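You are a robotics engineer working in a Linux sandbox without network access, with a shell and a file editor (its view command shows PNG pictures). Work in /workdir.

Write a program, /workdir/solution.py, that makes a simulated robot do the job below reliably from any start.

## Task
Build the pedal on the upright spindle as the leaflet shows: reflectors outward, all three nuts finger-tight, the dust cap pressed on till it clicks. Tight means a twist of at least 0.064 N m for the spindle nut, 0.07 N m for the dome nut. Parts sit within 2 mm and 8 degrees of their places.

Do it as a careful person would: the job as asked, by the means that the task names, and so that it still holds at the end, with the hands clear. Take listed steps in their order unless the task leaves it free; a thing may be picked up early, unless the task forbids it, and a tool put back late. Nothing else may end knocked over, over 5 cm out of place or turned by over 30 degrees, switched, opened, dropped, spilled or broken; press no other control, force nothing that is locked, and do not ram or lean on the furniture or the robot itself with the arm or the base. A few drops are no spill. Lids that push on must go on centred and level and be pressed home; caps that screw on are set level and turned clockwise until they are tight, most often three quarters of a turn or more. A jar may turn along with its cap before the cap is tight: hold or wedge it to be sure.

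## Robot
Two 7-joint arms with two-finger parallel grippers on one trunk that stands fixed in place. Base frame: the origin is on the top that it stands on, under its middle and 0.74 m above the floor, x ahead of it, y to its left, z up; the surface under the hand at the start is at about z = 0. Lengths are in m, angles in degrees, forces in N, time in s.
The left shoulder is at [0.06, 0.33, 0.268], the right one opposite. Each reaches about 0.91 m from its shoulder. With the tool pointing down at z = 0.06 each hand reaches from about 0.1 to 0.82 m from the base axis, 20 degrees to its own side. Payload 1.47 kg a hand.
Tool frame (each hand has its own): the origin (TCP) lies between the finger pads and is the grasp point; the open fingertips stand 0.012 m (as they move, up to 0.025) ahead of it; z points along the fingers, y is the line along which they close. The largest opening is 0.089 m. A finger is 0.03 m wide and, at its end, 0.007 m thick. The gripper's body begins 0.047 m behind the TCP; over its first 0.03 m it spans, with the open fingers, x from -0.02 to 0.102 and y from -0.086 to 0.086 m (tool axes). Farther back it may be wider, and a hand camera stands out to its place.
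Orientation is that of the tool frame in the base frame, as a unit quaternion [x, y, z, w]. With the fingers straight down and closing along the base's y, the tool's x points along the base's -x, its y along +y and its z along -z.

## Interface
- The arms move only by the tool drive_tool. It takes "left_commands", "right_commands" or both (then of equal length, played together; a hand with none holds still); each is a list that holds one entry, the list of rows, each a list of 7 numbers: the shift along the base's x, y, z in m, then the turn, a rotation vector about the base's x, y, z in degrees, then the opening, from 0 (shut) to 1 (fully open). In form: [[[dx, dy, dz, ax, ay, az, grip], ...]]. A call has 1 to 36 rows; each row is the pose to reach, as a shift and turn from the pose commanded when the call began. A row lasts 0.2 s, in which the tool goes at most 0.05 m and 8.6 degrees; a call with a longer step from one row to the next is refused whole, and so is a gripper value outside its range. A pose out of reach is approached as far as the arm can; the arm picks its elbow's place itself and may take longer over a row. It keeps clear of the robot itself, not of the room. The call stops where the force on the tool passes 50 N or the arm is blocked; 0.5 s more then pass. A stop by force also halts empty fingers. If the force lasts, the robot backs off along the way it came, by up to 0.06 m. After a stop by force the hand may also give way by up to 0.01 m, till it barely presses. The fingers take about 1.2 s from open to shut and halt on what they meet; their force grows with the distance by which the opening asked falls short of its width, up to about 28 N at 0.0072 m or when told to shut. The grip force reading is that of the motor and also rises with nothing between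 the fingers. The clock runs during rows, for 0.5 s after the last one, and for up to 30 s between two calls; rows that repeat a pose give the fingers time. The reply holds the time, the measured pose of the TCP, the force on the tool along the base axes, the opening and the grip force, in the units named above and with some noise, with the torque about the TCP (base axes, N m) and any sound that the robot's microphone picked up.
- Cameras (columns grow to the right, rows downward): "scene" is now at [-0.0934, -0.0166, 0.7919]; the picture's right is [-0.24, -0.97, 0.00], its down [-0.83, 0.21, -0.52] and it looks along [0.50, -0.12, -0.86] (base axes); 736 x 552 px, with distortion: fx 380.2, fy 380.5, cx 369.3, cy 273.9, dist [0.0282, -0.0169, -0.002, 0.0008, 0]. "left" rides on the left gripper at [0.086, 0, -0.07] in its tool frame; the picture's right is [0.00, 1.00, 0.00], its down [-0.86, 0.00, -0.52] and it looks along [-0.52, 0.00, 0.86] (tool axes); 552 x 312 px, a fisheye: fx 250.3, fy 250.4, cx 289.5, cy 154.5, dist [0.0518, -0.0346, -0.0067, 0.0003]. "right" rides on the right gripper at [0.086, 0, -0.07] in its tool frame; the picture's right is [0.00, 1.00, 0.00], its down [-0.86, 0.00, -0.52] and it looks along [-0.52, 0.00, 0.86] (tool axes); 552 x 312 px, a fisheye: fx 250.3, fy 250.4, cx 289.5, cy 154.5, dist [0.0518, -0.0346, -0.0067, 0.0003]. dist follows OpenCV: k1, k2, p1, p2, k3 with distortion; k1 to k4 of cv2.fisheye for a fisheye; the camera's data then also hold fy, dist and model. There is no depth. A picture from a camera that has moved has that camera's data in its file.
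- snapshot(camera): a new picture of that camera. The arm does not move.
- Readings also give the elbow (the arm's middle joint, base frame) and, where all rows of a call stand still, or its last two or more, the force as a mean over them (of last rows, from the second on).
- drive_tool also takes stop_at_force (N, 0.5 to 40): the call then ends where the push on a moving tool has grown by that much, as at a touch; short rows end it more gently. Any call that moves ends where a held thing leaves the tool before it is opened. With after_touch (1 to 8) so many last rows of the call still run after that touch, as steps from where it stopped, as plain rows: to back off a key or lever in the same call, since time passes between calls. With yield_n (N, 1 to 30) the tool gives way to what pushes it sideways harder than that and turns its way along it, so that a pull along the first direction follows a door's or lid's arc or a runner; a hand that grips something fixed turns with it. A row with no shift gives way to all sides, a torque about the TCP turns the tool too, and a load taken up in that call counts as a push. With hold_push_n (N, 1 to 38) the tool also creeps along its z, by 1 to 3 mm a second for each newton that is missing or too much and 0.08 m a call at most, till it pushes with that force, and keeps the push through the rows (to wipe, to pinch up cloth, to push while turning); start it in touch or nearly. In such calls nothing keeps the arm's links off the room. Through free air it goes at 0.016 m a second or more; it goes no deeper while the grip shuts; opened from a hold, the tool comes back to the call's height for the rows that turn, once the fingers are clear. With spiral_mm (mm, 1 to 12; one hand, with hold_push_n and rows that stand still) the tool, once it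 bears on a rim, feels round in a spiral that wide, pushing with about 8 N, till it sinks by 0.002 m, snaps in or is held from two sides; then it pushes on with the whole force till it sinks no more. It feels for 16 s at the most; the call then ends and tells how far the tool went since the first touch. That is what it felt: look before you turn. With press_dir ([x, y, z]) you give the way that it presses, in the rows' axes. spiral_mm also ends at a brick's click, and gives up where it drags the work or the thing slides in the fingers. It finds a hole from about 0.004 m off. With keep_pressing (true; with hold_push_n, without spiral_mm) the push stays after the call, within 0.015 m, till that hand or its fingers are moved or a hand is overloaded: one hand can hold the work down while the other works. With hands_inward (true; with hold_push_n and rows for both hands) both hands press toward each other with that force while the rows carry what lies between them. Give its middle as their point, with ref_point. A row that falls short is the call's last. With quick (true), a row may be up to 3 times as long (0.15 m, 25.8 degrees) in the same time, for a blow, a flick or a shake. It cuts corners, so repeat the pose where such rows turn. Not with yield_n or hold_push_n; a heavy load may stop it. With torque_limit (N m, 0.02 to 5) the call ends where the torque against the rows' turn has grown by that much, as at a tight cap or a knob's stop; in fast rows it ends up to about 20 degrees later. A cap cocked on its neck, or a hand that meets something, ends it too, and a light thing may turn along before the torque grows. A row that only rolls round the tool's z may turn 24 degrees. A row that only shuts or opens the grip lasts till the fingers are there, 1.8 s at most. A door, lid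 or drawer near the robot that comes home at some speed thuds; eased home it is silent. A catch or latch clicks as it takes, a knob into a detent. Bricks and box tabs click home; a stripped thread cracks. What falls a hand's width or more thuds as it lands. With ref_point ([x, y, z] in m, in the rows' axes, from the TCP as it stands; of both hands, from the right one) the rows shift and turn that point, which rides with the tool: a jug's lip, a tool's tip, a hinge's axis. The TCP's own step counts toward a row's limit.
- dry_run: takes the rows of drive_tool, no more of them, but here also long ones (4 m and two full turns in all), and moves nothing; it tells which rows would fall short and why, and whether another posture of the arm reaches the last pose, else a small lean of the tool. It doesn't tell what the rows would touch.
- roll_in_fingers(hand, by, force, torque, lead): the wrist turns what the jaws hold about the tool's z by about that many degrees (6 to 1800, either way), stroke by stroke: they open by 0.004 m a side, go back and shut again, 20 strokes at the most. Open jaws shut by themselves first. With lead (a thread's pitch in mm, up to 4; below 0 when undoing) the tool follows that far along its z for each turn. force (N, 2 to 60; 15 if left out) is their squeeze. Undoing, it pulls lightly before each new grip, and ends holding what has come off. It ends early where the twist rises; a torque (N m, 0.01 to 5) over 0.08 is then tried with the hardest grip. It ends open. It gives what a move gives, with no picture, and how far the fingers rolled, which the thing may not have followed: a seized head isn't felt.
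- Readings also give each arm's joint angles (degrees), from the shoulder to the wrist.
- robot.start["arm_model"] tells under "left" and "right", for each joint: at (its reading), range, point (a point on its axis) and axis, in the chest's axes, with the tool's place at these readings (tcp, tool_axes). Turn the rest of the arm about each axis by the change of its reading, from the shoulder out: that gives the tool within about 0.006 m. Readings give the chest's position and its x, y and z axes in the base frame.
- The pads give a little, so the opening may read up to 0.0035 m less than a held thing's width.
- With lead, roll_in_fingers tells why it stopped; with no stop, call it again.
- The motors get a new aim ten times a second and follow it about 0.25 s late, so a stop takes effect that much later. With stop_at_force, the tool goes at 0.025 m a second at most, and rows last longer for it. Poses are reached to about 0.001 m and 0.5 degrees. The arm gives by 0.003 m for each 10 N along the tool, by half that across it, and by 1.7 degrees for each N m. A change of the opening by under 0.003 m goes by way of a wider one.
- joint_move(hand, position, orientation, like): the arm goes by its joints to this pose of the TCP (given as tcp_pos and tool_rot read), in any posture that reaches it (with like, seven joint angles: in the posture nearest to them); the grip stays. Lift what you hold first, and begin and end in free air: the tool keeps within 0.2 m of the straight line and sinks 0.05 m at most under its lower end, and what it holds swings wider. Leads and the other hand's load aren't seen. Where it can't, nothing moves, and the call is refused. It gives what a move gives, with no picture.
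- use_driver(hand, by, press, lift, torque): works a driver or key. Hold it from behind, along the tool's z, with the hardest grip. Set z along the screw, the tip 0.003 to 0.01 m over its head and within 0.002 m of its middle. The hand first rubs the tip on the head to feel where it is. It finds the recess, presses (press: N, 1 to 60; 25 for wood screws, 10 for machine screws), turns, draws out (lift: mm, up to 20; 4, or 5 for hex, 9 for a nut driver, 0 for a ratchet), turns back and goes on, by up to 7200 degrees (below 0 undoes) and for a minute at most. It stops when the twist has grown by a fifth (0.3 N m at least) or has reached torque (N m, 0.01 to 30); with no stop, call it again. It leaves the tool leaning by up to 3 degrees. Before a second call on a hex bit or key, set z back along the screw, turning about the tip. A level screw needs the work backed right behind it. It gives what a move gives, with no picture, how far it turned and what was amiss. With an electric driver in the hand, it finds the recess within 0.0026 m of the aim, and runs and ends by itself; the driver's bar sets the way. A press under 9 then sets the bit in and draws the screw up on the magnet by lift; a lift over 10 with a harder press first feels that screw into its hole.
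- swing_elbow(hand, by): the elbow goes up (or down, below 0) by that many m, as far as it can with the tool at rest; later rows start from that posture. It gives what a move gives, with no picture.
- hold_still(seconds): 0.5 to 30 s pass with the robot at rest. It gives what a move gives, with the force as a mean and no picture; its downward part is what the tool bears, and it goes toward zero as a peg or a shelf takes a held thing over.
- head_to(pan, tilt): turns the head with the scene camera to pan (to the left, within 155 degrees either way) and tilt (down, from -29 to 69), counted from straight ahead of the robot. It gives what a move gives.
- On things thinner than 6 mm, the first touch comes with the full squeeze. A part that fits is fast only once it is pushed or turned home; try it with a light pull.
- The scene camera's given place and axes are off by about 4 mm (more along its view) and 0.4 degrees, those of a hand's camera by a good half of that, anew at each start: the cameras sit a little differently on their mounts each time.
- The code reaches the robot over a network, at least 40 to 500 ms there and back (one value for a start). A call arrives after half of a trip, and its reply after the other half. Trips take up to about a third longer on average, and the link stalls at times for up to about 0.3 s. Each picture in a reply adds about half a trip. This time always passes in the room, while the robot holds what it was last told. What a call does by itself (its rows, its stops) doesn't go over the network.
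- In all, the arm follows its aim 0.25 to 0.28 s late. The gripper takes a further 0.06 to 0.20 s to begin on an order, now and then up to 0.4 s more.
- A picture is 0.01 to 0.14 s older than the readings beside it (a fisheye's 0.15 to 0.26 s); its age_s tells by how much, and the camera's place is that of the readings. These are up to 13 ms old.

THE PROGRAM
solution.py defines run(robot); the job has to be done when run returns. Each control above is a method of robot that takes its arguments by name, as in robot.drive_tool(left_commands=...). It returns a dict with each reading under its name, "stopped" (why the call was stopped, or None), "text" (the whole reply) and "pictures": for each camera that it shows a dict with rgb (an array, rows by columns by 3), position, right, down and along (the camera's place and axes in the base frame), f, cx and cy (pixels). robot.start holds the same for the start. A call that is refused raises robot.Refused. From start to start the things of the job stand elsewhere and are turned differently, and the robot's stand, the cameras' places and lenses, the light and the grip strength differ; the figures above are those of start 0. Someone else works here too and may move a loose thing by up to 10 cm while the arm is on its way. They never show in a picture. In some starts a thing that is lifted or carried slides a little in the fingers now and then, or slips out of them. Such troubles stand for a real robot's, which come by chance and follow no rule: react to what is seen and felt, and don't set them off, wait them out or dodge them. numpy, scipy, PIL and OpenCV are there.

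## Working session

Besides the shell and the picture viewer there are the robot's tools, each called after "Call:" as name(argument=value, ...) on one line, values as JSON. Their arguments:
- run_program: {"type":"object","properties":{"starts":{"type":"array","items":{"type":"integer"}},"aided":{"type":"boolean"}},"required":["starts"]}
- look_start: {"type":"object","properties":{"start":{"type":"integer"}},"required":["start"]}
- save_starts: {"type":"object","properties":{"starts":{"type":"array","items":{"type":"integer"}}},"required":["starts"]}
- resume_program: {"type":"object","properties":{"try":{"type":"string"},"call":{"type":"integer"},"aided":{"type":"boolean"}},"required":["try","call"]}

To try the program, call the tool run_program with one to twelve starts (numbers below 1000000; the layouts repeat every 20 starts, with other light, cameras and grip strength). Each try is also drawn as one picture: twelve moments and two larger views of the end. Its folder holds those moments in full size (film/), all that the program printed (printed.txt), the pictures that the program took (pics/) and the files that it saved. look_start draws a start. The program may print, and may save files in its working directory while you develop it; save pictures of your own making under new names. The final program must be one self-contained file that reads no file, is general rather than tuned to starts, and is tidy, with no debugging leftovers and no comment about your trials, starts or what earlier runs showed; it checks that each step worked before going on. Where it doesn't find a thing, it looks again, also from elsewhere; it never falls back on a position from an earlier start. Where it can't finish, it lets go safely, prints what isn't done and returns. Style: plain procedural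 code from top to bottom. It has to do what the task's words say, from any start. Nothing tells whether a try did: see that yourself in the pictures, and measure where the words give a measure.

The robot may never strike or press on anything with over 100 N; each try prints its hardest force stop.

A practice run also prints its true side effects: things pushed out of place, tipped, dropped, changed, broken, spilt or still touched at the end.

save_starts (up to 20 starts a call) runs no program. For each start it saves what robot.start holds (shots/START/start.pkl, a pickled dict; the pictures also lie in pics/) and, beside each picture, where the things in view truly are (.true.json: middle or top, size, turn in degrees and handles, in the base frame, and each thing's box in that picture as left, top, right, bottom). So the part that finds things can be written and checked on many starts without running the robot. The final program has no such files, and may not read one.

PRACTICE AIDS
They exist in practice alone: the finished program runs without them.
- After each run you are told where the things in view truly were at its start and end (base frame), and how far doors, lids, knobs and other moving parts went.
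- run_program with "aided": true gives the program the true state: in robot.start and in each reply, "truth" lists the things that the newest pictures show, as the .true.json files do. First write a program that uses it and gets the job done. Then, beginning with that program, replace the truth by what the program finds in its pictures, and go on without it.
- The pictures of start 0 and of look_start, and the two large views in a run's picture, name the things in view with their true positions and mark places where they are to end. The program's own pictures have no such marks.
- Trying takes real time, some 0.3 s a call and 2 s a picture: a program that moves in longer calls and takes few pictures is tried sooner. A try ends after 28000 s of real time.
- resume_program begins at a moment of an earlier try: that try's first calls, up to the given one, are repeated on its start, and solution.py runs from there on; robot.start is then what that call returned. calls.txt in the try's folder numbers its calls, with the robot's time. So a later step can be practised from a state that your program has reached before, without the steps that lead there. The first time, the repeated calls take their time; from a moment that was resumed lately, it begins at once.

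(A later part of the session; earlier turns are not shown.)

```bash
cd /workdir; cat src/a_motion.py src/b_camera.py
```

```text
"""Builds the block pedal on its spindle with the right hand and that hand's camera.

Lengths are in mm and angles in degrees; they are converted where the robot is called.
A pose is a 4 x 4 matrix in the base frame.
"""
from functools import lru_cache
from itertools import islice, product
from types import SimpleNamespace

import cv2
import numpy as np
from scipy import ndimage
from scipy.spatial import ConvexHull
from scipy.spatial.transform import Rotation

FULL_OPENING = 89.0
ROW_SHIFT, ROW_TURN, ROW_ROLL, MAX_ROWS = 45.0, 8.3, 22.0, 36
UP = np.array([0.0, 0.0, 1.0])
FREE_HEIGHT = 300.0

FELL_SHORT = "the hand fell short"

# aim and opening are what the hand was last told; held is the part that it carries.
arm = SimpleNamespace(robot=None, reading=None, aim=None, opening=FULL_OPENING, base=None, held=None, heard="")


class Trouble(Exception):
    """A step did not work."""


class Dropped(Trouble):
    """The held part has left the fingers."""


class Missing(Trouble):
    """A thing is nowhere to be seen."""


# ---------------------------------------------------------------- poses

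def shift(x=0.0, y=0.0, z=0.0):
    pose = np.eye(4)
    pose[:3, 3] = x, y, z
    return pose


def turn(x=0.0, y=0.0, z=0.0):
    """The pose of a rotation vector."""
    pose = np.eye(4)
    pose[:3, :3] = Rotation.from_rotvec([x, y, z], degrees=True).as_matrix()
    return pose


def apply(pose, points):
    return np.asarray(points, float) @ pose[:3, :3].T + pose[:3, 3]


def inverse(pose):
    return np.linalg.inv(pose)


def wrap(angle, period=360.0):
    return (angle + period / 2) % period - period / 2


def bearing(vector):
    return np.degrees(np.arctan2(vector[1], vector[0]))


def heading(angle):
    return np.array([np.cos(np.radians(angle)), np.sin(np.radians(angle)), 0.0])


def turn_between(start, end):
    return Rotation.from_matrix(end[:3, :3] @ start[:3, :3].T).as_rotvec(degrees=True)


def hand_pose(point, yaw, lean=0.0):
    """Fingers down with the camera looking along yaw; a lean points the fingers against that way."""
    return shift(*point) @ turn(z=yaw) @ turn(y=180 + lean)


def hand_yaw(pose):
    return bearing(pose[:3, 1]) - 90


def hand_lean(pose):
    return np.degrees(np.arctan2(-pose[:3, 2] @ heading(hand_yaw(pose)), -pose[2, 2]))


def about(point, move):
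    """The move made about a point instead of the origin."""
    return shift(*point) @ move @ shift(*-np.asarray(point, float))


# ---------------------------------------------------------------- moving the hand

def ask(control, **arguments):
    """Calls one of the robot's controls and notes what the microphone heard."""
    try:
        reply = getattr(arm.robot, control)(**arguments)
    except arm.robot.Refused as why:
        raise Trouble(f"the robot refused a call ({why})") from why
    arm.heard += reply.get("heard") or ""
    return reply


def measured(hand="right"):
    pose = shift(*np.array(arm.reading[hand + "_tcp_pos"]) * 1000)
    pose[:3, :3] = Rotation.from_quat(arm.reading[hand + "_tool_rot"]).as_matrix()
    return pose


def gap():
    return arm.reading["right_opening"] * 1000


def between(start, end, step=ROW_SHIFT, angle=ROW_TURN):
    """Poses along the straight way from start to end."""
    way, spin = end[:3, 3] - start[:3, 3], turn_between(start, end)
    count = int(max(1, np.ceil(np.linalg.norm(way) / step), np.ceil(np.linalg.norm(spin) / angle)))
    poses = []
    for part in np.arange(1, count + 1) / count:
        pose = turn(*spin * part) @ start
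        pose[:3, 3] = start[:3, 3] + way * part
        poses.append(pose)
    return poses


def through(start, poses):
    """The poses, with more between those that are too far apart for one row."""
    return [pose for ends in zip([start] + poses, poses) for pose in between(*ends)]


def rows_for(start, poses, openings):
    """The robot's rows for the poses; their rotation vectors grow on past half a turn."""
    rows, spin = [], np.zeros(3)
    for pose, opening in zip(poses, openings):
        short = turn_between(start, pose)
        long = short * (1 - 360 / max(np.linalg.norm(short), 1e-6))
        spin = long if np.linalg.norm(spin) > 90 and long @ spin > 0 else short
        rows.append([*(pose - start)[:3, 3] / 1000, *spin, np.clip(opening / FULL_OPENING, 0, 1)])
    return np.array(rows).tolist()


def check_grip():
    part = arm.held
    if part and (gap() < max(part.gap - 2.5, 0.4 * part.gap, part.grip.opening + 0.8)
                 or "left the tool" in (arm.reading["stopped"] or "")):
        arm.held = None
        raise Dropped(f"the {part.kind.name} slipped out of the fingers")


def nearest_on(path, pose):
    """The pose, moved onto the nearest point of a path of poses."""
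    points = np.array([step[:3, 3] for step in path])
    ways = np.diff(points, axis=0)
    parts = (((pose[:3, 3] - points[:-1]) * ways).sum(1) / ((ways ** 2).sum(1) + 1e-9)).clip(0, 1)
    misses = points[:-1] + ways * parts[:, None] - pose[:3, 3]
    miss = min(misses, key=np.linalg.norm)
    return shift(*miss) @ pose if np.linalg.norm(miss) < 2.5 else pose


def drive(poses, openings=None, **options):
    """Plays the poses, one a row; returns why it stopped, or None."""
    openings = [arm.opening] * len(poses) if openings is None else openings
    first = 0
    while first < len(poses):
        last = first + 1
        while (last < min(len(poses), first + MAX_ROWS)
               and np.linalg.norm(turn_between(arm.aim, poses[last])) < 170):
            last += 1
        path = [arm.aim] + poses[first:last]
        rows = rows_for(arm.aim, path[1:], openings[first:last])
        arm.reading = ask("drive_tool", right_commands=[rows], **options)
        arm.aim, arm.opening, first = path[-1], openings[last - 1], last
        now, stop = measured(), arm.reading["stopped"]
        miss = now[:3, 3] - arm.aim[:3, 3]
        if "hold_push_n" in options:
            arm.aim = shift(z=miss[2]) @ arm.aim if not stop else now
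        elif stop:
            arm.aim = nearest_on(path, now)
        elif np.linalg.norm(miss) > 6 or np.linalg.norm(turn_between(now, arm.aim)) > 3:
            arm.aim, stop = now, FELL_SHORT
        elif not options and np.linalg.norm((path[-1] - path[0])[:3, 3]) > 5:
            # The joints move in small steps, so a small miss tells only a little about where the aim truly is.
            trust = np.where(np.abs(miss) > 1.8, 0.8, 0.2)
            arm.aim = shift(*trust * miss) @ turn(*0.3 * turn_between(arm.aim, now)) @ arm.aim
        check_grip()
        if stop:
            return stop
    return None


def go(pose, step=ROW_SHIFT, **options):
    """Straight to the pose, through what should be free air."""
    stop = drive(between(arm.aim, pose, step), **options)
    if stop:
        raise Trouble(stop)


def rise(height, step=ROW_SHIFT):
    go(shift(z=height) @ arm.aim, step)


def set_opening(opening):
    return drive([arm.aim], [opening])


def settle(goal, point, tolerance):
    """Goes to the goal and nudges the aim until a point of the tool frame is truly over or under its place there."""
    go(goal, 20)
    for _ in range(12):
        miss = (apply(goal, point) - apply(measured(), point)) * [1, 1, 0]
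        if np.linalg.norm(miss) < tolerance:
            break
        go(shift(*0.7 * miss) @ arm.aim)


def feel_down(depth, force=4.0, step=4.0):
    """Lowers the hand by at most that depth; tells whether it touched something."""
    return drive(between(arm.aim, shift(z=-depth) @ arm.aim, step), stop_at_force=force) is not None


def press(force, rows):
    """Pushes down with that force, as far as it goes."""
    drive([arm.aim] * rows, hold_push_n=force, press_dir=[0, 0, -1])


def ease_off(height):
    """Rises after a push, which leaves the aim deeper than the hand."""
    drive([shift(z=z) @ arm.aim for z in [*np.arange(1.5, min(height, 9), 1.5), *np.arange(9, height, 10), height]])


def tidy_posture():
    """Brings the elbow back over the arm and unwinds the shoulder; both stray as the hand moves about."""
    joints, outward = arm.reading["right_joint angles"], bearing(arm.aim[:3, 3] - arm.base)
    elbow = np.array(arm.reading["right_elbow"]) * 1000 - arm.base
    if abs(joints[2]) > 80:
        low = arm.aim
        above = shift(z=max(0.0, FREE_HEIGHT - low[2, 3])) @ low
        far_from_all = shift(*arm.base + 330 * heading(outward) + 400 * UP - low[:3, 3]) @ low
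        go(above)
        go(far_from_all)
        arm.reading = ask("joint_move", hand="right", position=(arm.aim[:3, 3] / 1000).tolist(),
                          orientation=Rotation.from_matrix(arm.aim[:3, :3]).as_quat().tolist(),
                          like=[float(angle) for angle in (outward, -15, 0, 120, 0, 70, joints[6])])
        go(above)
        go(low)
    elif abs(elbow @ heading(outward + 90)) > 120:
        arm.reading = ask("swing_elbow", hand="right", by=0.3)


def wrist_roll_at(pose):
    """The last joint's reading to be expected there, within half a turn of its middle."""
    now = measured()
    swing = wrap(bearing(pose[:3, 3] - arm.base) - bearing(now[:3, 3] - arm.base))
    return wrap(arm.reading["right_joint angles"][6] + swing - hand_yaw(pose) + hand_yaw(now))


def way_across(start, end, other_way=False):
    """Poses from start to end that keep off the arm's own base and within the wrist's range.

    Near the ends of that range, the wrist may get there by turning the other way round.
    """
    ends = [pose[:3, 3] - arm.base for pose in (start, end)]
    swing = wrap(bearing(ends[1]) - bearing(ends[0]))
    roll = wrist_roll_at(end)
    spin = swing - roll + wrist_roll_at(start) + other_way * np.copysign(360, roll)
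    leans = hand_lean(start), hand_lean(end)
    radii = [np.hypot(*point[:2]) for point in ends]
    length = np.linalg.norm([np.radians(swing) * max(radii), radii[1] - radii[0], ends[1][2] - ends[0][2]])
    count = int(max(1, np.ceil(length / 40), np.ceil(np.hypot(spin, leans[1] - leans[0]) / 8)))
    poses = []
    for part in np.arange(1, count) / count:
        point = heading(bearing(ends[0]) + swing * part) * (radii[0] + (radii[1] - radii[0]) * part)
        point[2] = ends[0][2] + (ends[1][2] - ends[0][2]) * part
        poses.append(hand_pose(arm.base + point, hand_yaw(start) + spin * part,
                               leans[0] + (leans[1] - leans[0]) * part))
    return through(start, poses + [end])


# ---------------------------------------------------------------- the hand's shape

def tip_length(opening):
    """How far the fingertips stand ahead of the TCP."""
    return 25.0 - (opening - 18.0) ** 2 / 390


def hand_boxes(opening):
    """Boxes (x range, y range, z range) round the fingers, knuckles, body, camera and wrist, in the tool frame."""
    half, tip = opening / 2, tip_length(opening)
    boxes = []
    for side in (-1, 1):
        boxes += [((-16, 16), (side * half, side * (half + 7)), (tip - 40, tip)),
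                  ((-8, 8), (side * half, side * (half + 14)), (tip - 40, tip - 13)),
                  ((-18, 18), (side * half, side * (half + 26)), (tip - 52, tip - 34)),
                  ((-18, 18), (side * half, side * (half * 0.65 + 58)), (-60, tip - 52))]
    return boxes + [((-21, 38), (-52, 52), (-77, -47)), ((-38, 38), (-52, 52), (-150, -77)),
                    ((38, 102), (-22, 22), (-110, -55)), ((-62, -38), (-30, 30), (-130, -85)),
                    ((-55, 55), (-55, 55), (-300, -150))]


def box_points(box, step):
    """Points on a box's faces."""
    axes = [np.linspace(low, high, int(abs(high - low) / step) + 2) for low, high in box]
    points = np.stack(np.meshgrid(*axes), -1).reshape(-1, 3)
    return points[np.isclose(points[..., None], box).any((1, 2))]


@lru_cache
def hand_points(opening):
    """Points all over the hand; those behind the fingers stand out a little, to be safe."""
    boxes = hand_boxes(opening)
    fingers = [box_points(box, 4) for box in boxes if box[2][1] > -5]
    return np.vstack(fingers + [box_points(box, 8) + 4 * UP for box in boxes if box[2][1] <= -5])


# ---------------------------------------------------------------- the hand's camera

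# mount and offset correct the camera's given place, in its own frame and in the base frame.
camera = SimpleNamespace(mount=np.eye(4), offset=np.zeros(3), table_colour=None)


def make_view(picture, tool, opening):
    """A picture with its camera's place as given, and the pose and opening of the hand that took it."""
    pose = shift(*np.array(picture["position"]) * 1000 - camera.offset)
    axes = np.array([picture["right"], picture["down"], picture["along"]]).T
    pose[:3, :3] = Rotation.from_matrix(axes).as_matrix()
    rgb = picture["rgb"].astype(np.float32)
    view = SimpleNamespace(rgb=rgb, pose=pose, tool=tool, opening=opening, dist=picture["dist"],
                           focal=np.array([picture["f"], picture["fy"]]),
                           centre=np.array([picture["cx"], picture["cy"]]))
    develop(view)
    return view


def develop(view):
    view.open_sight = open_sight(view)
    view.colour = colour_against_table(view)
    view.light = light_and_tint(view)
    view.grain = edge_directions(view)


def look():
    """A view from where the hand is, once it has come to rest."""
    drive([arm.aim])
    return make_view(ask("snapshot", camera="right")["pictures"]["right"], measured(), gap())


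def eye(view):
    return (view.pose @ camera.mount)[:3, 3]


def project(view, points):
    """Where points of the base frame appear in the fisheye picture."""
    pose = view.pose @ camera.mount
    local = (points - pose[:3, 3]) @ pose[:3, :3]
    off_axis = np.maximum(np.hypot(local[..., 0], local[..., 1]), 1e-9)
    angle = np.minimum(np.arctan2(off_axis, local[..., 2]), 1.3)
    k, square = view.dist, angle * angle
    radius = angle * (1 + square * (k[0] + square * (k[1] + square * (k[2] + square * k[3]))))
    return local[..., :2] * (radius / off_axis)[..., None] * view.focal + view.centre


def sample(image, pixels, method=cv2.INTER_LINEAR):
    """The image's values at an array of pixels of any shape; zero outside of it."""
    count = pixels.size // 2
    padded = np.zeros((count // 256 + 1, 256, 2), np.float32)
    padded.reshape(-1, 2)[:count] = pixels.reshape(-1, 2)
    values = cv2.remap(image, padded, None, method).reshape(-1, *image.shape[2:])
    return values[:count].reshape(*pixels.shape[:-1], *image.shape[2:])


def open_sight(view):
    """1 for the pixels that show the room, 0 for the lens's rim and the fingers."""
    mask = np.zeros(view.rgb.shape[:2], np.uint8)
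    cv2.circle(mask, tuple(map(int, view.centre)), int(view.focal[0] * 1.06), 1, -1)
    mask[:2] = mask[-2:] = mask[:, :2] = mask[:, -2:] = 0
    fingers = np.zeros_like(mask)
    for box in hand_boxes(view.opening)[:8]:
        outline = cv2.convexHull(np.round(project(view, apply(view.tool, box_points(box, 12)))).astype(np.int32))
        cv2.fillConvexPoly(fingers, outline, 1)
    margin = 3 if camera.mount[:3, 3].any() else 17
    return (mask * (1 - cv2.dilate(fingers, np.ones((margin, margin), np.uint8)))).astype(np.float32)


def colour_against_table(view):
    """Lightness, warmth and greenness of each pixel, as logarithms that are zero on the bare table."""
    red, green, blue = np.log(cv2.GaussianBlur(view.rgb, (0, 0), 0.6) + 4).transpose(2, 0, 1)
    colour = np.stack([green, red - blue, green - (red + blue) / 2], -1)
    lit = colour[(view.open_sight > 0) & (green > 4.3)]
    if camera.table_colour is None:
        return colour
    table = lit[np.abs(lit[:, 1] - camera.table_colour[1]) < 0.05]
    lightness = np.median(table[:, 0]) if len(table) > 5000 else camera.table_colour[0]
    return colour - np.float32([lightness, *camera.table_colour[1:]])


def learn_table_colour(views):
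    """The commonest colour at table height is the table's."""
    spots = plane((100, -600), (450, 100), 5, 0)
    seen = np.vstack([sample(view.colour, project(view, spots))[sample(view.open_sight, project(view, spots)) > 0.99]
                      for view in views])
    counts, edges = np.histogram(seen[:, 1], np.arange(-0.5, 1.5, 0.02))
    commonest = edges[np.argmax(ndimage.gaussian_filter1d(counts, 1))] + 0.01
    camera.table_colour = np.median(seen[np.abs(seen[:, 1] - commonest) < 0.05], axis=0)
    for view in views:
        develop(view)


def light_and_tint(view):
    """Linear brightness, and two tints that are zero on the table whether it is lit or shaded."""
    red, green, blue = ((view.rgb / 150) ** 2.2).transpose(2, 0, 1)
    warmth = 0.25 if camera.table_colour is None else camera.table_colour[1]
    red, blue = red * np.exp(-1.1 * warmth), blue * np.exp(1.1 * warmth)
    channels = [(red + 2 * green + blue) / 4, 1.3 * (red - blue), green - (red + blue) / 2]
    return cv2.GaussianBlur(np.stack(channels, -1).astype(np.float32), (0, 0), 0.5)


def edge_directions(view):
    """The direction of the edge at each pixel as a doubled angle, of length 1 on a clear edge."""
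    smooth = cv2.GaussianBlur(view.light, (0, 0), 0.6)
    gain = 68 / (smooth[..., :1] + 0.02) ** 0.55
    across, down = (cv2.Sobel(smooth, cv2.CV_32F, *order) / 8 * gain for order in ((1, 0), (0, 1)))
    doubled = np.stack([(across ** 2 - down ** 2).sum(-1), (2 * across * down).sum(-1)], -1)
    strength = (across ** 2 + down ** 2).sum(-1, keepdims=True)
    rivals = cv2.GaussianBlur(strength, (0, 0), 1.5)[..., None]
    return 1.5 * doubled / (strength + rivals + 12) * view.open_sight[..., None]


def plane(low, high, step, z):
    xs, ys = np.arange(low[0], high[0], step), np.arange(low[1], high[1], step)
    return np.stack(np.broadcast_arrays(xs[:, None], ys[None, :], float(z)), -1)
```

```bash
cd /workdir; cat src/c_shapes.py
```

```text
# ---------------------------------------------------------------- shapes

def ring(diameter, z, x=0.0, y=0.0, corners=32):
    angles = np.arange(corners) * 2 * np.pi / corners
    return np.c_[x + diameter / 2 * np.cos(angles), y + diameter / 2 * np.sin(angles), np.full(corners, z)]


def cylinder(diameter, foot, top, x=0.0, y=0.0, corners=32):
    return np.vstack([ring(diameter, foot, x, y, corners), ring(diameter, top, x, y, corners)])


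def hexagon(across_flats, foot, top, x=0.0, y=0.0):
    """A hexagonal prism with two flats facing along y."""
    return cylinder(across_flats / np.cos(np.pi / 6), foot, top, x, y, 6)


def block(length, width, foot, top, x=0.0, y=0.0, chamfer=0.0):
    corners = [(length / 2 - chamfer, width / 2), (length / 2, width / 2 - chamfer)]
    return np.array([(x + i * a, y + j * b, z) for a, b in corners for i in (-1, 1) for j in (-1, 1)
                     for z in (foot, top)])


def edge_samples(start, end, normal, other_normal, spacing):
    """Rows of point, direction and the normals of the two faces that meet along the edge."""
    length = np.linalg.norm(end - start)
    count = max(1, round(length / spacing))
    return [(start + (end - start) * (k + 0.5) / count, (end - start) / length, normal, other_normal)
            for k in range(count)]


def make_shape(pieces, marks=(), spacing=2.5):
    """A shape from convex pieces, each given by its corners, and closed lines drawn on upper (+1) or lower (-1) faces."""
    hulls = [ConvexHull(piece) for piece in pieces]
    solids = [np.unique(np.round(hull.equations, 5), axis=0) for hull in hulls]
    edges = []
    for hull, solid in zip(hulls, solids):
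        own = []
        for face, neighbours in enumerate(hull.neighbors):
            for other in neighbours[neighbours > face]:
                normals = hull.equations[[face, other], :3]
                if normals[0] @ normals[1] < 0.9999:
                    ends = hull.points[np.intersect1d(hull.simplices[face], hull.simplices[other])]
                    own += edge_samples(*ends, *normals, spacing)
        own = np.array(own)
        edges.append(own[distance_to([other for other in solids if other is not solid], own[:, 0]) > 0.05])
    for line, facing in marks:
        edges += [np.array(edge_samples(start, end, facing * UP, facing * UP, spacing))
                  for start, end in zip(line, np.roll(line, -1, 0))]
    return SimpleNamespace(edges=np.vstack(edges), solids=solids, corners=np.vstack(pieces))


def distance_to(solids, points):
    """How far the points are outside the nearest solid (at least; below zero inside of it)."""
    nearest = np.full(len(points), 1e3)
    for planes in solids:
        nearest = np.minimum(nearest, (points @ planes[:, :3].T + planes[:, 3]).max(1))
    return nearest


def solids_at(shape, pose):
    return [planes @ inverse(pose) for planes in shape.solids]


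def joined(things):
    """One shape from pairs of shape and pose."""
    edges = [shape.edges @ pose[:3, :3].T + np.outer([1, 0, 0, 0], pose[:3, 3]) for shape, pose in things]
    return SimpleNamespace(edges=np.vstack(edges), solids=[planes for thing in things for planes in solids_at(*thing)],
                           corners=np.vstack([apply(pose, shape.corners) for shape, pose in things]))


def hidden_by(solids, points, eye_point):
    hidden = np.zeros(len(points), bool)
    for planes in solids:
        outside = points @ planes[:, :3].T + planes[:, 3] + 0.15
        rate = (eye_point - points) @ planes[:, :3].T + 1e-9
        crossing = -outside / rate
        hidden |= np.where(rate > 0, crossing, 1.0).min(1) > np.where(rate < 0, crossing, 0.0).max(1).clip(0)
    return hidden


ROD_RADIUS, SPINDLE_TOP, BOARD_TOP, STAND_TOP = 29.0, 131.0, 10.0, 6.0
SLOT = np.array([(12, 6.5), (10.3, 6.5), (10.3, 8.3), (6.6, 8.3), (6.6, -8.3), (10.3, -8.3), (10.3, -6.5), (12, -6.5)])

STAND_FITTINGS = ([block(29.7, 37.3, STAND_TOP, 22.3), cylinder(7.8, 22.3, SPINDLE_TOP - 1, corners=24), cylinder(17.8, 33, 36.2)]
                  + [hexagon(9.7, STAND_TOP, 10.3, x, y) for x in (-25, 25) for y in (-35, 35)])
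STAND = make_shape([block(70, 90, 0, STAND_TOP)] + STAND_FITTINGS, spacing=4)
STAND_DETAIL = make_shape(STAND_FITTINGS, spacing=2)
STAND_DETAIL.edges = STAND_DETAIL.edges[STAND_DETAIL.edges[:, 0, 2] > 9.9]
LEAFLET = make_shape([np.array([(x, y, z) for x, z in ((0, 0), (134, 265), (193, 0)) for y in (-210, 210)], float)],
                     spacing=8)
LEAFLET.edges = LEAFLET.edges[LEAFLET.edges[:, 0, 0] < 0.506 * LEAFLET.edges[:, 0, 2] + 1]
LARGE_BEARING = make_shape([cylinder(22, 0, 6)], [(ring(d, z), side) for d in (10, 13.4, 18.8)
                                                  for z, side in ((6, 1), (0, -1))])
SMALL_BEARING = make_shape([cylinder(16, 0, 5, corners=24)], [(ring(8.2, z, corners=20), side)
                                                              for z, side in ((5, 1), (0, -1))])
WASHER = make_shape([cylinder(15, 0, 1.8, corners=24)], [(ring(8.4, z, corners=20), side)
                                                         for z, side in ((1.8, 1), (0, -1))])
SPINDLE_NUT = make_shape([hexagon(13, 0, 6.5)], [(ring(8.4, z, corners=20), side)
                                                 for z, side in ((6.5, 1), (0, -1))], spacing=1.5)
BARREL = make_shape([block(86, 29, 8, 10.5, chamfer=1.5), cylinder(21, 10.5, 83.5), cylinder(26, 0, 8)]
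                    + [cylinder(5, 10.5, 81.5, x, corners=16) for x in (-ROD_RADIUS, ROD_RADIUS)],
                    [(ring(16.5, 83.5), 1)], spacing=3.5)
TREAD = make_shape([block(18.6, 24, 0, 62, -2.7), block(5.4, 3.7, 0, 62, 9.3, 10.15), block(5.4, 3.7, 0, 62, 9.3, -10.15),
                    block(1.7, 1.8, 0, 62, 11.15, 7.4), block(1.7, 1.8, 0, 62, 11.15, -7.4)],
                   [(ring(6, z, corners=12), side) for z, side in ((62, 1), (0, -1))])
TREAD_END = SimpleNamespace(edges=TREAD.edges[TREAD.edges[:, 0, 2] > 61.9], solids=TREAD.solids)
REFLECTOR = make_shape([block(3, 16, 0, 61)])
END_PLATE = make_shape([block(86, 29, 0, 2.5, chamfer=1.5)],
                       [(line, side) for z, side in ((2.5, 1), (0, -1))
                        for line in (ring(22, z), ring(5.9, z, -ROD_RADIUS, corners=12), ring(5.9, z, ROD_RADIUS, corners=12))],
                       spacing=3.5)
DOME_NUT = make_shape([hexagon(11, 0, 8.5), np.vstack([ring(10.4 * np.cos(a), 8.5 + 4.7 * np.sin(a), corners=16)
                                                       for a in (0, 0.45, 0.9, 1.35)])],
                      [(ring(5, 0, corners=10), -1)], spacing=1.8)
DUST_CAP = make_shape([np.vstack([cylinder(25, 0, 18), ring(14, 19.5)])], [(ring(21, 0), -1)])
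PEG = make_shape([cylinder(12, 0, 27, corners=8)])
HOLDERS = {"reflector": make_shape([block(10, 24, 0, 19)]),
           "end plate": make_shape([block(6, 24, 0, 18, x) for x in (-19, 19)])}


# ---------------------------------------------------------------- fitting shapes to pictures

def seen_edges(view, shape, pose, blockers=()):
    """The shape's edge samples that the view can show: their numbers, pixels, normals and whether on the outline."""
    camera_point = apply(inverse(pose), eye(view))
    points, along, first, second = shape.edges.transpose(1, 0, 2)
    facing = [((camera_point - points) * normal).sum(1) > 0 for normal in (first, second)]
    bend = (first * second).sum(1)
    outline = facing[0] != facing[1]
    numbers = np.flatnonzero(outline | (facing[0] & facing[1] & ((bend < 0.6) | (bend > 0.99995))))
    numbers = numbers[~hidden_by(shape.solids, points[numbers], camera_point)]
    placed = apply(pose, points[numbers])
    pixels = project(view, placed)
    way = project(view, apply(pose, points[numbers] + 0.1 * along[numbers])) - pixels
    normals = way[:, ::-1] * [1, -1] / (np.linalg.norm(way, axis=1, keepdims=True) + 1e-9)
    keep = (sample(view.open_sight, pixels) > 0.99) & ~hidden_by(blockers, placed, eye(view))
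    return numbers[keep], pixels[keep], normals[keep], outline[numbers[keep]]


def nearest_edges(view, pixels, normals, reach):
    """How far along each normal the clearest edge within reach lies, and its contrast."""
    steps = np.arange(-reach - 1, reach + 1.01, 0.25)
    lines = pixels[:, None] + normals[:, None] * steps[:, None]
    beside = 0.8 * normals[:, None, ::-1] * [1, -1]
    profile = sum(sample(view.light, lines + k * beside, cv2.INTER_CUBIC) for k in (-1, 0, 1)) / 3
    gain = 68 / (np.abs(profile[..., 0]).mean(1, keepdims=True) + 0.02) ** 0.55
    slope, steps = np.linalg.norm(profile[:, 4:] - profile[:, :-4], axis=2) * gain, steps[3:-3]
    before, here, after = slope[:, :-2], slope[:, 1:-1], slope[:, 2:]
    peaks = here * (here >= before) * (here >= after)
    best = np.arange(len(pixels)), (peaks * np.exp(-(steps / reach) ** 2)).argmax(1)
    bend = np.minimum(before[best] - 2 * here[best] + after[best], -1e-6)
    return steps[best[1]] + 0.125 * np.clip((before[best] - after[best]) / bend, -2, 2), peaks[best]


def fit(views, shape, placed, spreads, reaches=(4, 2.5, 1.5, 1.2), blockers=()):
    """The pose placed(*values) whose edges meet the pictures' edges; spreads tell how far values may be from zero."""
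    values = np.zeros(len(spreads))
    for reach in reaches:
        pose, found = placed(*values), []
        for view in views:
            numbers, pixels, normals, outline = seen_edges(view, shape, pose, blockers)
            if len(numbers) > 3:
                offsets, contrast = nearest_edges(view, pixels, normals, reach)
                weights = np.sqrt(np.clip(contrast - 2.5, 0, 20) / 20) * np.where(outline, 1.0, 0.6)
                found.append((view, shape.edges[numbers, 0], pixels + normals * offsets[:, None], normals * weights[:, None]))
        if not found:
            break

        def misses(trial):
            pose = placed(*trial)
            return np.concatenate([((project(view, apply(pose, points)) - targets) * normals).sum(1)
                                   for view, points, targets, normals in found])

        now = misses(values)
        slopes = np.array([(misses(values + 0.01 * unit) - now) / 0.01 for unit in np.eye(len(values))]).T
        prior, change = (0.5 / np.array(spreads)) ** 2, np.zeros(len(values))
        for _ in range(15):
            trusted = slopes.T / (1 + ((now + slopes @ change) / max(0.3, reach / 5)) ** 2)
            change = -np.linalg.solve(trusted @ slopes + np.diag(prior), trusted @ now + prior * values)
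        values = values + change
    return placed(*values)


def edge_match(views, shape, pose, moves=np.zeros((1, 3)), blockers=()):
    """How well the pictures' edges follow the shape's, from about 0 to 1, with the pose shifted by each of the moves."""
    total, count = np.zeros(len(moves)), 8.0
    for view in views:
        numbers, pixels, normals, outline = seen_edges(view, shape, pose, blockers)
        if len(numbers) > 3:
            points = apply(pose, shape.edges[numbers, 0])
            weights = np.where(outline, 1.0, 0.5)
            doubled = np.c_[normals[:, 0] ** 2 - normals[:, 1] ** 2, 2 * normals[:, 0] * normals[:, 1]]
            if np.abs(moves).max() < 6:
                slopes = project(view, points + np.eye(3)[:, None]) - pixels
                moved = np.float32(moves) @ np.float32(slopes).reshape(3, -1) + np.float32(pixels).ravel()
            else:
                moved = project(view, points + moves[:, None])
            grain = sample(view.grain, moved.reshape(-1, 2)).reshape(len(moves), -1)
            total += grain @ np.float32(doubled * weights[:, None]).ravel()
            count += weights.sum()
    return total / count
```

```bash
cd /workdir; cat src/d_find.py
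```

```text
# ---------------------------------------------------------------- the parts

# A tone is what sets a part off from the wood, as weights of lightness, warmth and greenness, and the
# lowest and highest that these three can be on the part.
BLACK = (-1.6, 0, 0), (-2.0, -0.3, -0.03), (-0.3, 0.05, 0.03)
GUNMETAL = (-1.6, 0, 0), (-1.0, -0.2, -0.03), (-0.3, 0.3, 0.03)
STEEL = (0, -6, 0), (-0.45, -0.3, -0.035), (0.5, 0.1, 0.02)
RED_SEAL = (0, 0, -12), (-0.5, -0.1, -0.13), (0.2, 0.3, -0.03)
BRASS = (0, 0, 9), (-0.4, 0.2, 0.04), (0.3, 0.7, 0.2)
AMBER = (0, 2.2, 0), (-0.7, 0.4, -0.03), (0.2, 1.6, 0.2)


def hold(height, depth, width, yaws, offsets=(0,), leans=(0,), ahead=0.0, tip=0.0, fuss=0.3):
    """Ways to grip a resting part: the point of it at height and ahead lies that deep between the pads and off
    their middle by an offset.

    tip is the change of lean that stands a fallen part up; fuss is the cost of each degree off the first lean.
    The hand may be raised by give, and shuts to the opening.
    """
    return SimpleNamespace(height=height, depth=depth, width=width, yaws=yaws, offsets=offsets, leans=leans,
                           ahead=ahead, tip=tip, fuss=fuss, give=depth - 2, opening=0.0)


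def any_hold(height, depth, width, yaws):
    return hold(height, depth, width, yaws, (0, -7, 7, -12, 12), (0, -15, 15, -30, 30, 45), fuss=0.07)


def pinch(thickness, width, yaws, leans, ahead=0.0):
    """A light grip with the fingers' corners, for a thin part on the ground: their flat ends would ride up over it."""
    way = hold(thickness, thickness, width, yaws, (-14,), leans, ahead, fuss=0.1)
    way.give, way.opening = 2.0, width - 1.3 * thickness
    return way


def rest(pose, height, footprint, period, holds, spare_holds=(), holder=None):
    """One way for a part to rest: its pose on the ground, and the height and size of the section that is looked for.

    period is the turn after which it looks the same (0 if round). holds are for fitting it or standing it up,
    spare_holds only for moving it to a free place. holder is the height of its foot on its own holder.
    """
    spare_holds = [*spare_holds, any_hold(holds[0].height, holds[0].depth, holds[0].width, holds[0].yaws)]
    return SimpleNamespace(pose=pose, height=height, footprint=footprint, period=period, holds=holds,
                           spare_holds=spare_holds, holder=holder)


def lying(length, height, roll=0.0, slope=0.0):
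    """On its side, with its top toward x."""
    return shift(z=height) @ turn(y=90 + slope) @ shift(z=-length / 2) @ turn(z=roll)


def on_edge(thickness, height, width, roll=0.0):
    """A ring or nut that stands on its rim."""
    return rest(lying(thickness, height / 2, roll), height / 2, (10, 10), 180,
                [hold(height / 2, 4, width, ACROSS, (-11,), tip=42)])


def kind(name, shape, tone, usual_match, rests, count=1):
    return SimpleNamespace(name=name, shape=shape, tone=tone, usual_match=usual_match, rests=rests, count=count)


UPRIGHT = np.eye(4)
ALL_ROUND, ON_FLATS, ACROSS, ALONG = range(0, 360, 15), range(0, 360, 60), (0, 180), (90, 270)
SLIGHT_LEANS, LEANS = (0, -12, 12), (0, -15, 15)
KINDS = {entry.name: entry for entry in [
    kind("end plate", END_PLATE, STEEL, 0.8, [
        rest(UPRIGHT, 2.5, (86, 29), 180, [hold(2.5, 7.5, 29, ACROSS), pinch(2.5, 29, ACROSS, (10,))],
             [pinch(2.5, 29, ACROSS, (10, 20, 30), ahead) for ahead in (-25, 0, 25)], holder=18)]),
    kind("barrel", BARREL, STEEL, 0.55, [
        rest(UPRIGHT, 10.5, (86, 29), 180, [hold(68, 17, 21, ACROSS)]),
        rest(lying(83.5, 12.7, 90, 3.1), 19, (83, 21), 360,
             [hold(12, 7, 63, (0,), (-8,), (50, 45, 55), ahead=12, tip=-93.1),
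              hold(12, 7, 63, (180,), (8,), (-38,), ahead=-12, tip=93.1)]),
        rest(lying(83.5, 37.2, 0, 9.3), 38, (83, 21), 360,
             [hold(35, 14, 21, (0,), leans=(50, 45, 55), ahead=14, tip=-99.3),
              hold(35, 14, 21, (180,), leans=(-42,), ahead=-14, tip=99.3)])]),
    kind("tread", TREAD, BLACK, 0.55, [
        rest(UPRIGHT, 45, (24, 24), 360, [hold(52, 11, 24, ACROSS, leans=LEANS)], [any_hold(52, 11, 24, ALONG)]),
        rest(lying(62, 12), 14, (62, 24), 180, [hold(15, 10, 24, ACROSS, (-3,), (50, 45, 55), ahead=18, tip=-90)],
             [any_hold(15, 10, 62, ALONG)])], count=2),
    kind("dust cap", DUST_CAP, BLACK, 0.75, [
        rest(UPRIGHT, 10, (22, 22), 0, [hold(13, 6.5, 25, ALL_ROUND, leans=LEANS)]),
        rest(lying(19.5, 12.5), 12, (21, 21), 360, [hold(12.5, 6, 25, (0,), (-6,), (48,), tip=-75),
                                                    hold(12.5, 6, 25, (180,), (-6,), (-20,), tip=72)]),
        rest(shift(z=19.5) @ turn(x=180), 10, (22, 22), 0, [hold(11, 6, 25, ALL_ROUND, (-6,), (-15,), tip=65)])]),
    kind("reflector", REFLECTOR, AMBER, 0.42, [
        rest(UPRIGHT, 40, (6, 16), 180, [hold(54, 7, 3, ALONG)], holder=10),
        rest(lying(61, 1.5), 3, (61, 16), 180, [pinch(3, 16, ACROSS, (45,), 24)],
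             [pinch(3, 16, ACROSS, (10, 20, 30), ahead) for ahead in (-20, 0, 20)]),
        rest(lying(61, 8, 90), 10, (61, 6), 180, [hold(12, 6, 3, ACROSS, (-8,), (45,), 24)])], count=2),
    kind("small bearing", SMALL_BEARING, RED_SEAL, 0.45, [
        rest(UPRIGHT, 5, (14, 14), 0, [hold(5, 6, 16, ALL_ROUND, leans=SLIGHT_LEANS)], holder=22),
        on_edge(5, 16, 16)]),
    kind("large bearing", LARGE_BEARING, RED_SEAL, 0.37, [
        rest(UPRIGHT, 6, (19, 19), 0, [hold(6, 7.5, 22, ALL_ROUND, leans=SLIGHT_LEANS)], holder=22),
        on_edge(6, 22, 22)]),
    kind("washer", WASHER, BRASS, 0.52, [
        rest(UPRIGHT, 2, (13, 13), 0, [hold(1.8, 6, 15, ALL_ROUND, leans=SLIGHT_LEANS),
                                       pinch(1.8, 15, ALL_ROUND, (30, 20))], holder=22)]),
    kind("spindle nut", SPINDLE_NUT, GUNMETAL, 0.53, [
        rest(UPRIGHT, 5, (13, 13), 60, [hold(6, 5, 13, ON_FLATS)], [any_hold(6, 4, 14, ALL_ROUND)], holder=22),
        on_edge(6.5, 13, 15, 30)]),
    kind("dome nut", DOME_NUT, STEEL, 0.32, [
        rest(UPRIGHT, 8, (10, 10), 60, [hold(6, 3.5, 11, range(30, 360, 60))], [any_hold(8.8, 6.3, 12, ALL_ROUND)]),
        rest(lying(13, 5.5), 7, (10, 10), 360, [hold(6, 3.5, 12.7, (0,), (-12,), (55,), tip=-63),
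                                                    hold(6, 4, 12.7, (180,), (-12,), tip=58)],
             [any_hold(6, 3.5, 12.7, ACROSS)])], count=2)]}

# parts are those found on the table; built are those on the spindle, whose seats are in the frame of the pedal.
# mistakes are finds that a closer look did not bear out.
room = SimpleNamespace(stand=None, pedal=None, leaflets=[], holders=[], parts=[], built=[], mistakes=[], boards=None,
                       clutter=None, first_views=None)


# ---------------------------------------------------------------- finding things

MAP_STEP = 2.0
MAP_LEVELS = np.array([3, 9, 19, 26, 50])
SURE = 0.8


def leaflet_solids():
    return [planes for pose in room.leaflets for planes in solids_at(LEAFLET, pose)]


def colour_map(views, low, high, z, step=MAP_STEP):
    """The colour that the views agree on at each spot of a level plane, and the number of views that see the spot.

    The tints are the middle ones; the lightness is one of the lightest, so that tall dark things don't smear.
    """
    spots = np.float32(plane(low, high, step, z))
    coarse = spots[::4, ::4]
    colours, seen = [], []
    for view in views:
        pixels = project(view, spots)
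        blocked = hidden_by(leaflet_solids(), coarse.reshape(-1, 3), eye(view)).reshape(coarse.shape[:2])
        blocked = np.kron(blocked, np.ones((4, 4), bool))[:spots.shape[0], :spots.shape[1]]
        seen.append((sample(view.open_sight, pixels) > 0.99) & ~blocked)
        colours.append(np.where(seen[-1][..., None], sample(view.colour, pixels), np.inf))
    count = np.sum(seen, 0)
    ranks = np.round((count[..., None] - 1).clip(0) * [0.85, 0.5, 0.5]).astype(int)
    agreed = np.take_along_axis(np.sort(colours, 0), ranks[None], 0)[0]
    return np.where(count[..., None] > 0, agreed, 0).astype(np.float32), count


def is_wood(colour):
    return (colour[..., 0] > -0.6) & (colour[..., 1] > -0.05) & (colour[..., 1] < 0.45) & (np.abs(colour[..., 2]) < 0.04)


def is_blue(colour):
    return colour[..., 1] < -0.35


def mean_over(image, mask):
    return cv2.filter2D(image, -1, np.float32(mask / mask.sum()))


def turned_axes(reach, step, angle):
    """Coordinates along and across a direction, on a square of cells."""
    x, y = np.mgrid[-int(reach / step):int(reach / step) + 1, -int(reach / step):int(reach / step) + 1] * step
    cosine, sine, _ = heading(angle)
    return x * cosine + y * sine, y * cosine - x * sine


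def peaks(responses, spacing, least, most):
    """The best responses of a stack that lie apart: the value, cell and layer of each."""
    best, found = np.max(responses, 0), []
    while len(found) < most and best.max() > least:
        cell = np.array(np.unravel_index(best.argmax(), best.shape))
        found.append((best.max(), cell, np.argmax([layer[tuple(cell)] for layer in responses])))
        best[tuple(map(slice, (cell - spacing).clip(0), cell + spacing + 1))] = 0
    return found


def likely_spots(colour, usable, tone, footprint, most):
    """Places and turns at which a rectangle has the tone and stands out on all sides from the wood or the stand."""
    length, width = footprint
    weights, lowest, highest = map(np.float32, tone)
    colour = np.where(is_blue(colour)[..., None], np.float32(0), colour)
    strength = np.maximum(colour @ weights, 0.3 * colour @ weights)
    in_tone = np.exp(-np.maximum(lowest - colour, colour - highest).clip(0) @ np.float32([5, 12, 60]))
    ground = np.float32(is_wood(colour))
    turns = np.arange(0, 180, 10) if length != width else [0]
    responses = []
    for angle in turns:
        along, across = turned_axes(np.hypot(length, width) / 2 + 9, MAP_STEP, angle)
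        beyond_end, beyond_side = np.abs(along) - length / 2, np.abs(across) - width / 2
        outside = np.maximum(beyond_end, beyond_side)
        band = (outside > 2) & (outside < 8)
        sides = [band & (beyond_end >= beyond_side) & (along * sign > 0) for sign in (-1, 1)]
        sides += [band & (beyond_end < beyond_side) & (across * sign > 0) for sign in (-1, 1)]
        around = [mean_over(strength, side) for side in sides]
        contrast = mean_over(strength, outside < 0) - (np.max(around, 0) + np.mean(around, 0)) / 2
        responses.append(np.tanh(2 * contrast) * mean_over(in_tone, outside < 0) * (0.15 + mean_over(ground, band)) * usable)
    return [(score, cell * MAP_STEP, turns[layer])
            for score, cell, layer in peaks(responses, max(4, int(0.7 * width / MAP_STEP)), 0.08, most)]


def nearest_views(views, point, count):
    """The nearest views that have the point in open sight."""
    point = np.array([point], float)
    showing = [view for view in views if sample(view.open_sight, project(view, point))[0] > 0.99
               and not hidden_by(leaflet_solids(), point, eye(view))[0]]
    return sorted(showing, key=lambda view: np.linalg.norm(eye(view) - point))[:count]


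def level_moves(reach, step):
    return plane((-reach, -reach), (reach + 0.1, reach + 0.1), step, 0).reshape(-1, 3)


def best_match(views, shape, poses, moves, blockers=()):
    scores = [edge_match(views, shape, pose, moves, blockers) for pose in poses]
    which, move = np.unravel_index(np.argmax(scores), np.shape(scores))
    return scores[which][move], shift(*moves[move]) @ poses[which]


def find_stand(views, low, high):
    """The blue plate with a spindle on it, or None."""
    colour, count = colour_map(views, low, high, STAND_TOP)
    blue = np.float32(is_blue(colour) & (count > 1))
    turns = np.arange(-90, 90, 5)
    responses = []
    for angle in turns:
        along, across = turned_axes(70, MAP_STEP, angle)
        outside = np.maximum(np.abs(along) - 35, np.abs(across) - 45)
        responses.append(mean_over(blue, outside < 0) - mean_over(blue, (outside > 0) & (outside < 8)))
    found = []
    for _, cell, layer in peaks(responses, 25, 0.3, 3):
        spot = shift(*(low + cell * MAP_STEP))
        found.append(best_match(nearest_views(views, spot[:3, 3], 8), STAND,
                                [spot @ turn(z=turns[layer] + more) for more in (-8, -4, 0, 4, 8)], level_moves(12, 1.5)))
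    score, pose = max(found, key=lambda entry: entry[0], default=(0, None))
    return pose if score > 0.13 else None


def move_camera(views, error):
    camera.offset = camera.offset + error
    for view in views:
        view.pose = shift(*-error) @ view.pose


def calibrate(views, stand):
    """Fits the errors of the camera's given place along with the stand, whose heights are known; returns its pose."""
    terms = np.vstack([np.c_[np.eye(3)[:, :2], view.tool[:3, :3]] for view in views])
    steady = np.linalg.lstsq(terms, np.concatenate([(view.pose - view.tool)[:3, 3] for view in views]), None)[0]
    move_camera(views, np.array([*steady[:2], 0]))
    for shape, reaches in ((STAND, (6, 4, 3, 2)), (STAND_DETAIL, (2, 1.5, 1.2))):
        mount, before = camera.mount, stand

        def placed(x, y, z, yaw, *error):
            camera.mount = mount @ shift(*error[:3]) @ turn(*error[3:])
            return shift(x, y, z) @ before @ turn(z=yaw)

        stand = fit(views, shape, placed, [9, 9, 1, 5, 4, 4, 4, 0.5, 0.5, 0.5], reaches)
    move_camera(views, UP * stand[2, 3])
    for view in views:
        develop(view)
    return shift(z=-stand[2, 3]) @ stand


def find_leaflets(views, low, high):
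    """The leaning cards, by the long straight edge where their paper meets the table."""
    step = 4.0
    colour, count = colour_map(views, low, high, 0, step)
    paper = np.float32(np.where(count > 0, (colour[..., 1] < -0.05) & (colour[..., 0] > -0.4), 0.4))
    turns = np.arange(-30, 31, 2)
    responses = []
    for angle in turns:
        behind, along = turned_axes(240, step, angle)
        within, beside = np.abs(along) < 210, (np.abs(along) > 210) & (np.abs(along) < 234)
        responses.append(mean_over(paper, within & (behind > 0) & (behind < 16))
                         - mean_over(paper, within & (behind < 0) & (behind > -16))
                         - 0.3 * mean_over(paper, beside & (behind > 0) & (behind < 16)))
    poses = []
    for _, cell, layer in peaks(responses, np.array([40, 75]), 0.35, 5):
        rough = shift(*(low + cell * step)) @ turn(z=turns[layer])
        _, rough = best_match(views, LEAFLET, [rough], plane((-4, -60), (5, 61), 2, 0).reshape(-1, 3) @ rough[:3, :3].T)
        poses.append(fit(views, LEAFLET, lambda x, y, yaw: rough @ shift(x, y) @ turn(z=yaw), [20, 20, 5], (6, 4, 2)))
    return [pose for pose in poses if edge_match(views, LEAFLET, pose)[0] > 0.4]


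def refit(views, shape, pose, blockers=(), reaches=(2.5, 1.5, 1.2), rise=0.01, lean=0.01):
    """The pose slid and turned on its ground to fit the pictures best; rise and lean tell how far it may do these."""
    middle = apply(pose, shape.corners.mean(0))
    return fit(views, shape, lambda x, y, z, *spin: shift(x, y, z) @ about(middle, turn(*spin)) @ pose,
               [5, 5, rise, lean, lean, 15], reaches, blockers)


def height_of(sort):
    return sort.shape.corners[:, 2].max()


def size_of(sort):
    return np.ptp(sort.shape.corners, axis=0).max()


def middle_of(part):
    return apply(part.pose, (part.kind.shape.corners.min(0) + part.kind.shape.corners.max(0)) / 2)


def grounds_at(spot, way):
    """The heights on which a part may rest there."""
    on_stand = np.all(np.abs(apply(inverse(room.stand), [*spot, 0])[:2]) < (42, 52))
    return ([STAND_TOP, 0.0] if on_stand else [0.0, BOARD_TOP]) + ([way.holder] if way.holder else [])


def right_way_round(views, pose, blockers=()):
    """The quarter turn of a tread's pose at which the slot in its upper end fits best."""
    flips = [pose @ turn(z=yaw) for yaw in (0, 90, 180, 270)]
    best = best_match(views, TREAD_END, flips, level_moves(1.2, 0.6), blockers)[1]
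    return refit(views, TREAD, best, blockers, (1.5, 1.2))


def examine(views, sort, way, spot, angle, reach=5):
    """The part of that sort, resting that way, that fits best near the spot; a long one lies near the angle."""
    views = nearest_views(views, [*spot, (way.holder or 0) + way.height], 7)
    turns = np.arange(0, 90 if way.period == 360 and sort.shape is TREAD else max(way.period, 1), 15)
    if way.footprint[0] > 50:
        turns = np.add.outer(np.arange(0, way.period, 180), angle + np.array([-8, 0, 8])).ravel()
    rough = [best_match(views, sort.shape, [shift(*spot, ground) @ turn(z=yaw) @ way.pose for yaw in turns],
                        level_moves(reach, reach / 4)) for ground in grounds_at(spot, way)]
    least = max(0.2 * sort.usual_match, 0.6 * max(match for match, _ in rough))
    poses = [refit(views, sort.shape, pose) for match, pose in rough if match > least] or [rough[0][1]]
    match, pose = best_match(views, sort.shape, poses, np.zeros((1, 3)))
    if way.period == 360 and sort.shape is TREAD and match > least:
        pose = right_way_round(views, pose)
    return SimpleNamespace(kind=sort, rest=way, pose=pose, match=edge_match(views, sort.shape, pose)[0] / sort.usual_match)


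def examine_freely(views, sort, spot):
    """A list of the part that fits best near the spot at any height and lean, as where it has fallen on other things.

    Its match is marked down, since so free a fit flatters it.
    """
    def fitted(way, start):
        pose = refit(views, sort.shape, start, (), (8, 6, 4, 3, 2, 1.5, 1.2), 10, 20)
        return SimpleNamespace(kind=sort, rest=way, pose=pose, match=0.8 * edge_match(views, sort.shape, pose)[0] / sort.usual_match)

    low, high = spot - 100, spot + 100
    near = np.linalg.norm(plane(low, high, MAP_STEP, 0)[..., :2] - spot, axis=-1) < 10 + 0.5 * size_of(sort)
    maps = {level: colour_map(views, low, high, level) for level in range(3, 50, 9)}
    found = []
    for way in sort.rests:
        starts = [(tone, shift(*low + place, level - way.height) @ turn(z=angle))
                  for level, (colour, count) in maps.items() if level > way.height - 6
                  for tone, place, angle in likely_spots(colour, (count > 1) * near, sort.tone, way.footprint, 2)]
        turns = np.arange(0, max(way.period, 1), 180 if way.footprint[0] > 50 else 45)
        found += [fitted(way, ground @ turn(z=yaw) @ way.pose)
                  for (_, ground), yaw in product(sorted(starts, key=lambda start: -start[0])[:4], turns)]
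    for rough in sorted(found, key=lambda part: -part.match)[:2]:
        found += [fitted(rough.rest, shift(z=z) @ rough.pose) for z in (-5, 5)]
    return sorted(found, key=lambda part: -part.match)[:1]


def changes_between(views, earlier, low, high):
    """Marks the spots of an area round which the views differ from earlier ones taken from the same places."""
    spots = np.float32(plane(low, high, MAP_STEP, STAND_TOP))
    total, count = 0.0, 0.1
    for pair in zip(views, earlier):
        pixels = [project(view, spots) for view in pair]
        now, before = (sample(cv2.GaussianBlur(view.colour, (0, 0), 1), at) for view, at in zip(pair, pixels))
        seen = np.prod([sample(view.open_sight, at) for view, at in zip(pair, pixels)], 0) > 0.99
        total, count = total + seen * np.minimum(np.abs(now - before) @ np.float32([1, 2, 5]), 0.4), count + seen
    return widened(np.float32(total / count > 0.2), 14)


def stand_rims(low, high):
    """Marks the spots of an area on the stand's bolts and along its edges, whose colour is like that of steel."""
    spots = plane(low, high, MAP_STEP, 0)
    near = np.linalg.norm(spots - room.stand[:3, 3], axis=-1) < 70
    local = apply(inverse(room.stand), spots[near])
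    near[near] = (np.abs(distance_to(STAND.solids, local + 3 * UP)) < 2) | (distance_to(STAND_DETAIL.solids, local + 8 * UP) < 2)
    return near


def proposals(views, sort, way, low, high, maps, within):
    """Where parts may rest that way within an area, the likeliest first; maps keeps the area's colour maps."""
    spots = []
    grounds = (0, STAND_TOP, BOARD_TOP, way.holder or 0)
    for level in {MAP_LEVELS[np.abs(MAP_LEVELS - ground - way.height).argmin()] for ground in grounds}:
        if level not in maps:
            maps[level] = colour_map(views, low, high, level)
            maps[level][0][stand_rims(low, high)] = 0
        colour, count = maps[level]
        spots += [(tone, low + spot, angle)
                  for tone, spot, angle in likely_spots(colour, (count > 1) * within, sort.tone, way.footprint, 20)]
    return sorted(spots, key=lambda entry: -entry[0])[:12 + 12 * sort.count]


def is_taken(point, parts):
    """Whether the point lies on one of the parts, on a leaflet, on the stand's fittings or on what is built."""
    things = [(part.kind.shape, part.pose) for part in parts] + [(STAND_DETAIL, room.stand)] + built_things()
    solids = [planes for thing in things for planes in solids_at(*thing)] + leaflet_solids()
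    return distance_to(solids, np.array([point]))[0] < 3.5


def is_false(part):
    """Whether a find is some other known thing, or one that has been mistaken for such a part before."""
    section = apply(part.pose @ inverse(part.rest.pose), UP * part.rest.height)
    holders = [planes for shape, pose, _ in room.holders for planes in solids_at(shape, pose)]
    inside_holder = middle_of(part)[2] < 18 and distance_to(holders, np.array([[*section[:2], BOARD_TOP]]))[0] < 0.5
    return (inside_holder or is_taken(middle_of(part), room.parts) or is_taken(section, room.parts)
            or any(other.kind is part.kind and other.rest is part.rest and other.match < SURE
                   and np.linalg.norm(middle_of(other) - middle_of(part)) < 5 for other in room.mistakes))


def built_things():
    return [(part.kind.shape, room.pedal @ part.seat) for part in room.built]


def count_missing(sort):
    return max(0, sort.count - sum(part.kind is sort for part in room.parts + room.built))


def odd_finds(views, rough_finds):
    """Free fits near the likeliest of the rough finds."""
    spots, found = [], []
    for rough in sorted(rough_finds, key=lambda part: -part.tone):
        middle = middle_of(rough)
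        if len(spots) < 6 and all(np.linalg.norm(middle[:2] - spot) > 0.5 * size_of(rough.kind) for spot in spots):
            spots.append(middle[:2])
            for part in examine_freely(nearest_views(views, middle, 5), rough.kind, middle[:2]):
                part.tone = rough.tone
                found.append(part)
    return found


def find_parts(views, low, high, sorts, within=1):
    """Adds the missing parts of these sorts that the views show within an area, or its marked spots, to the room's list."""
    maps = {}
    for sort in sorts:
        missing = count_missing(sort)
        found, sure = [], []
        for way in sort.rests:
            for tone, spot, angle in proposals(views, sort, way, low, high, maps, within) if len(sure) < missing else ():
                if len(sure) >= missing and tone < 0.9 * min(part.tone for part in sure):
                    break
                if not is_taken([*spot, (way.holder or 0) + way.height], room.parts + sure):
                    part = examine(views, sort, way, spot, angle)
                    part.tone = tone
                    found.append(part)
                    sure += [part] if part.match > SURE and not is_false(part) else []
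        if len(sure) < missing and size_of(sort) > 15:
            found += odd_finds(views, [part for part in found if not is_false(part)])
        for part in sorted(found, key=lambda part: -part.match * part.tone):
            if missing and part.match > 0.5 and not is_false(part):
                room.parts.append(part)
                missing -= 1
```

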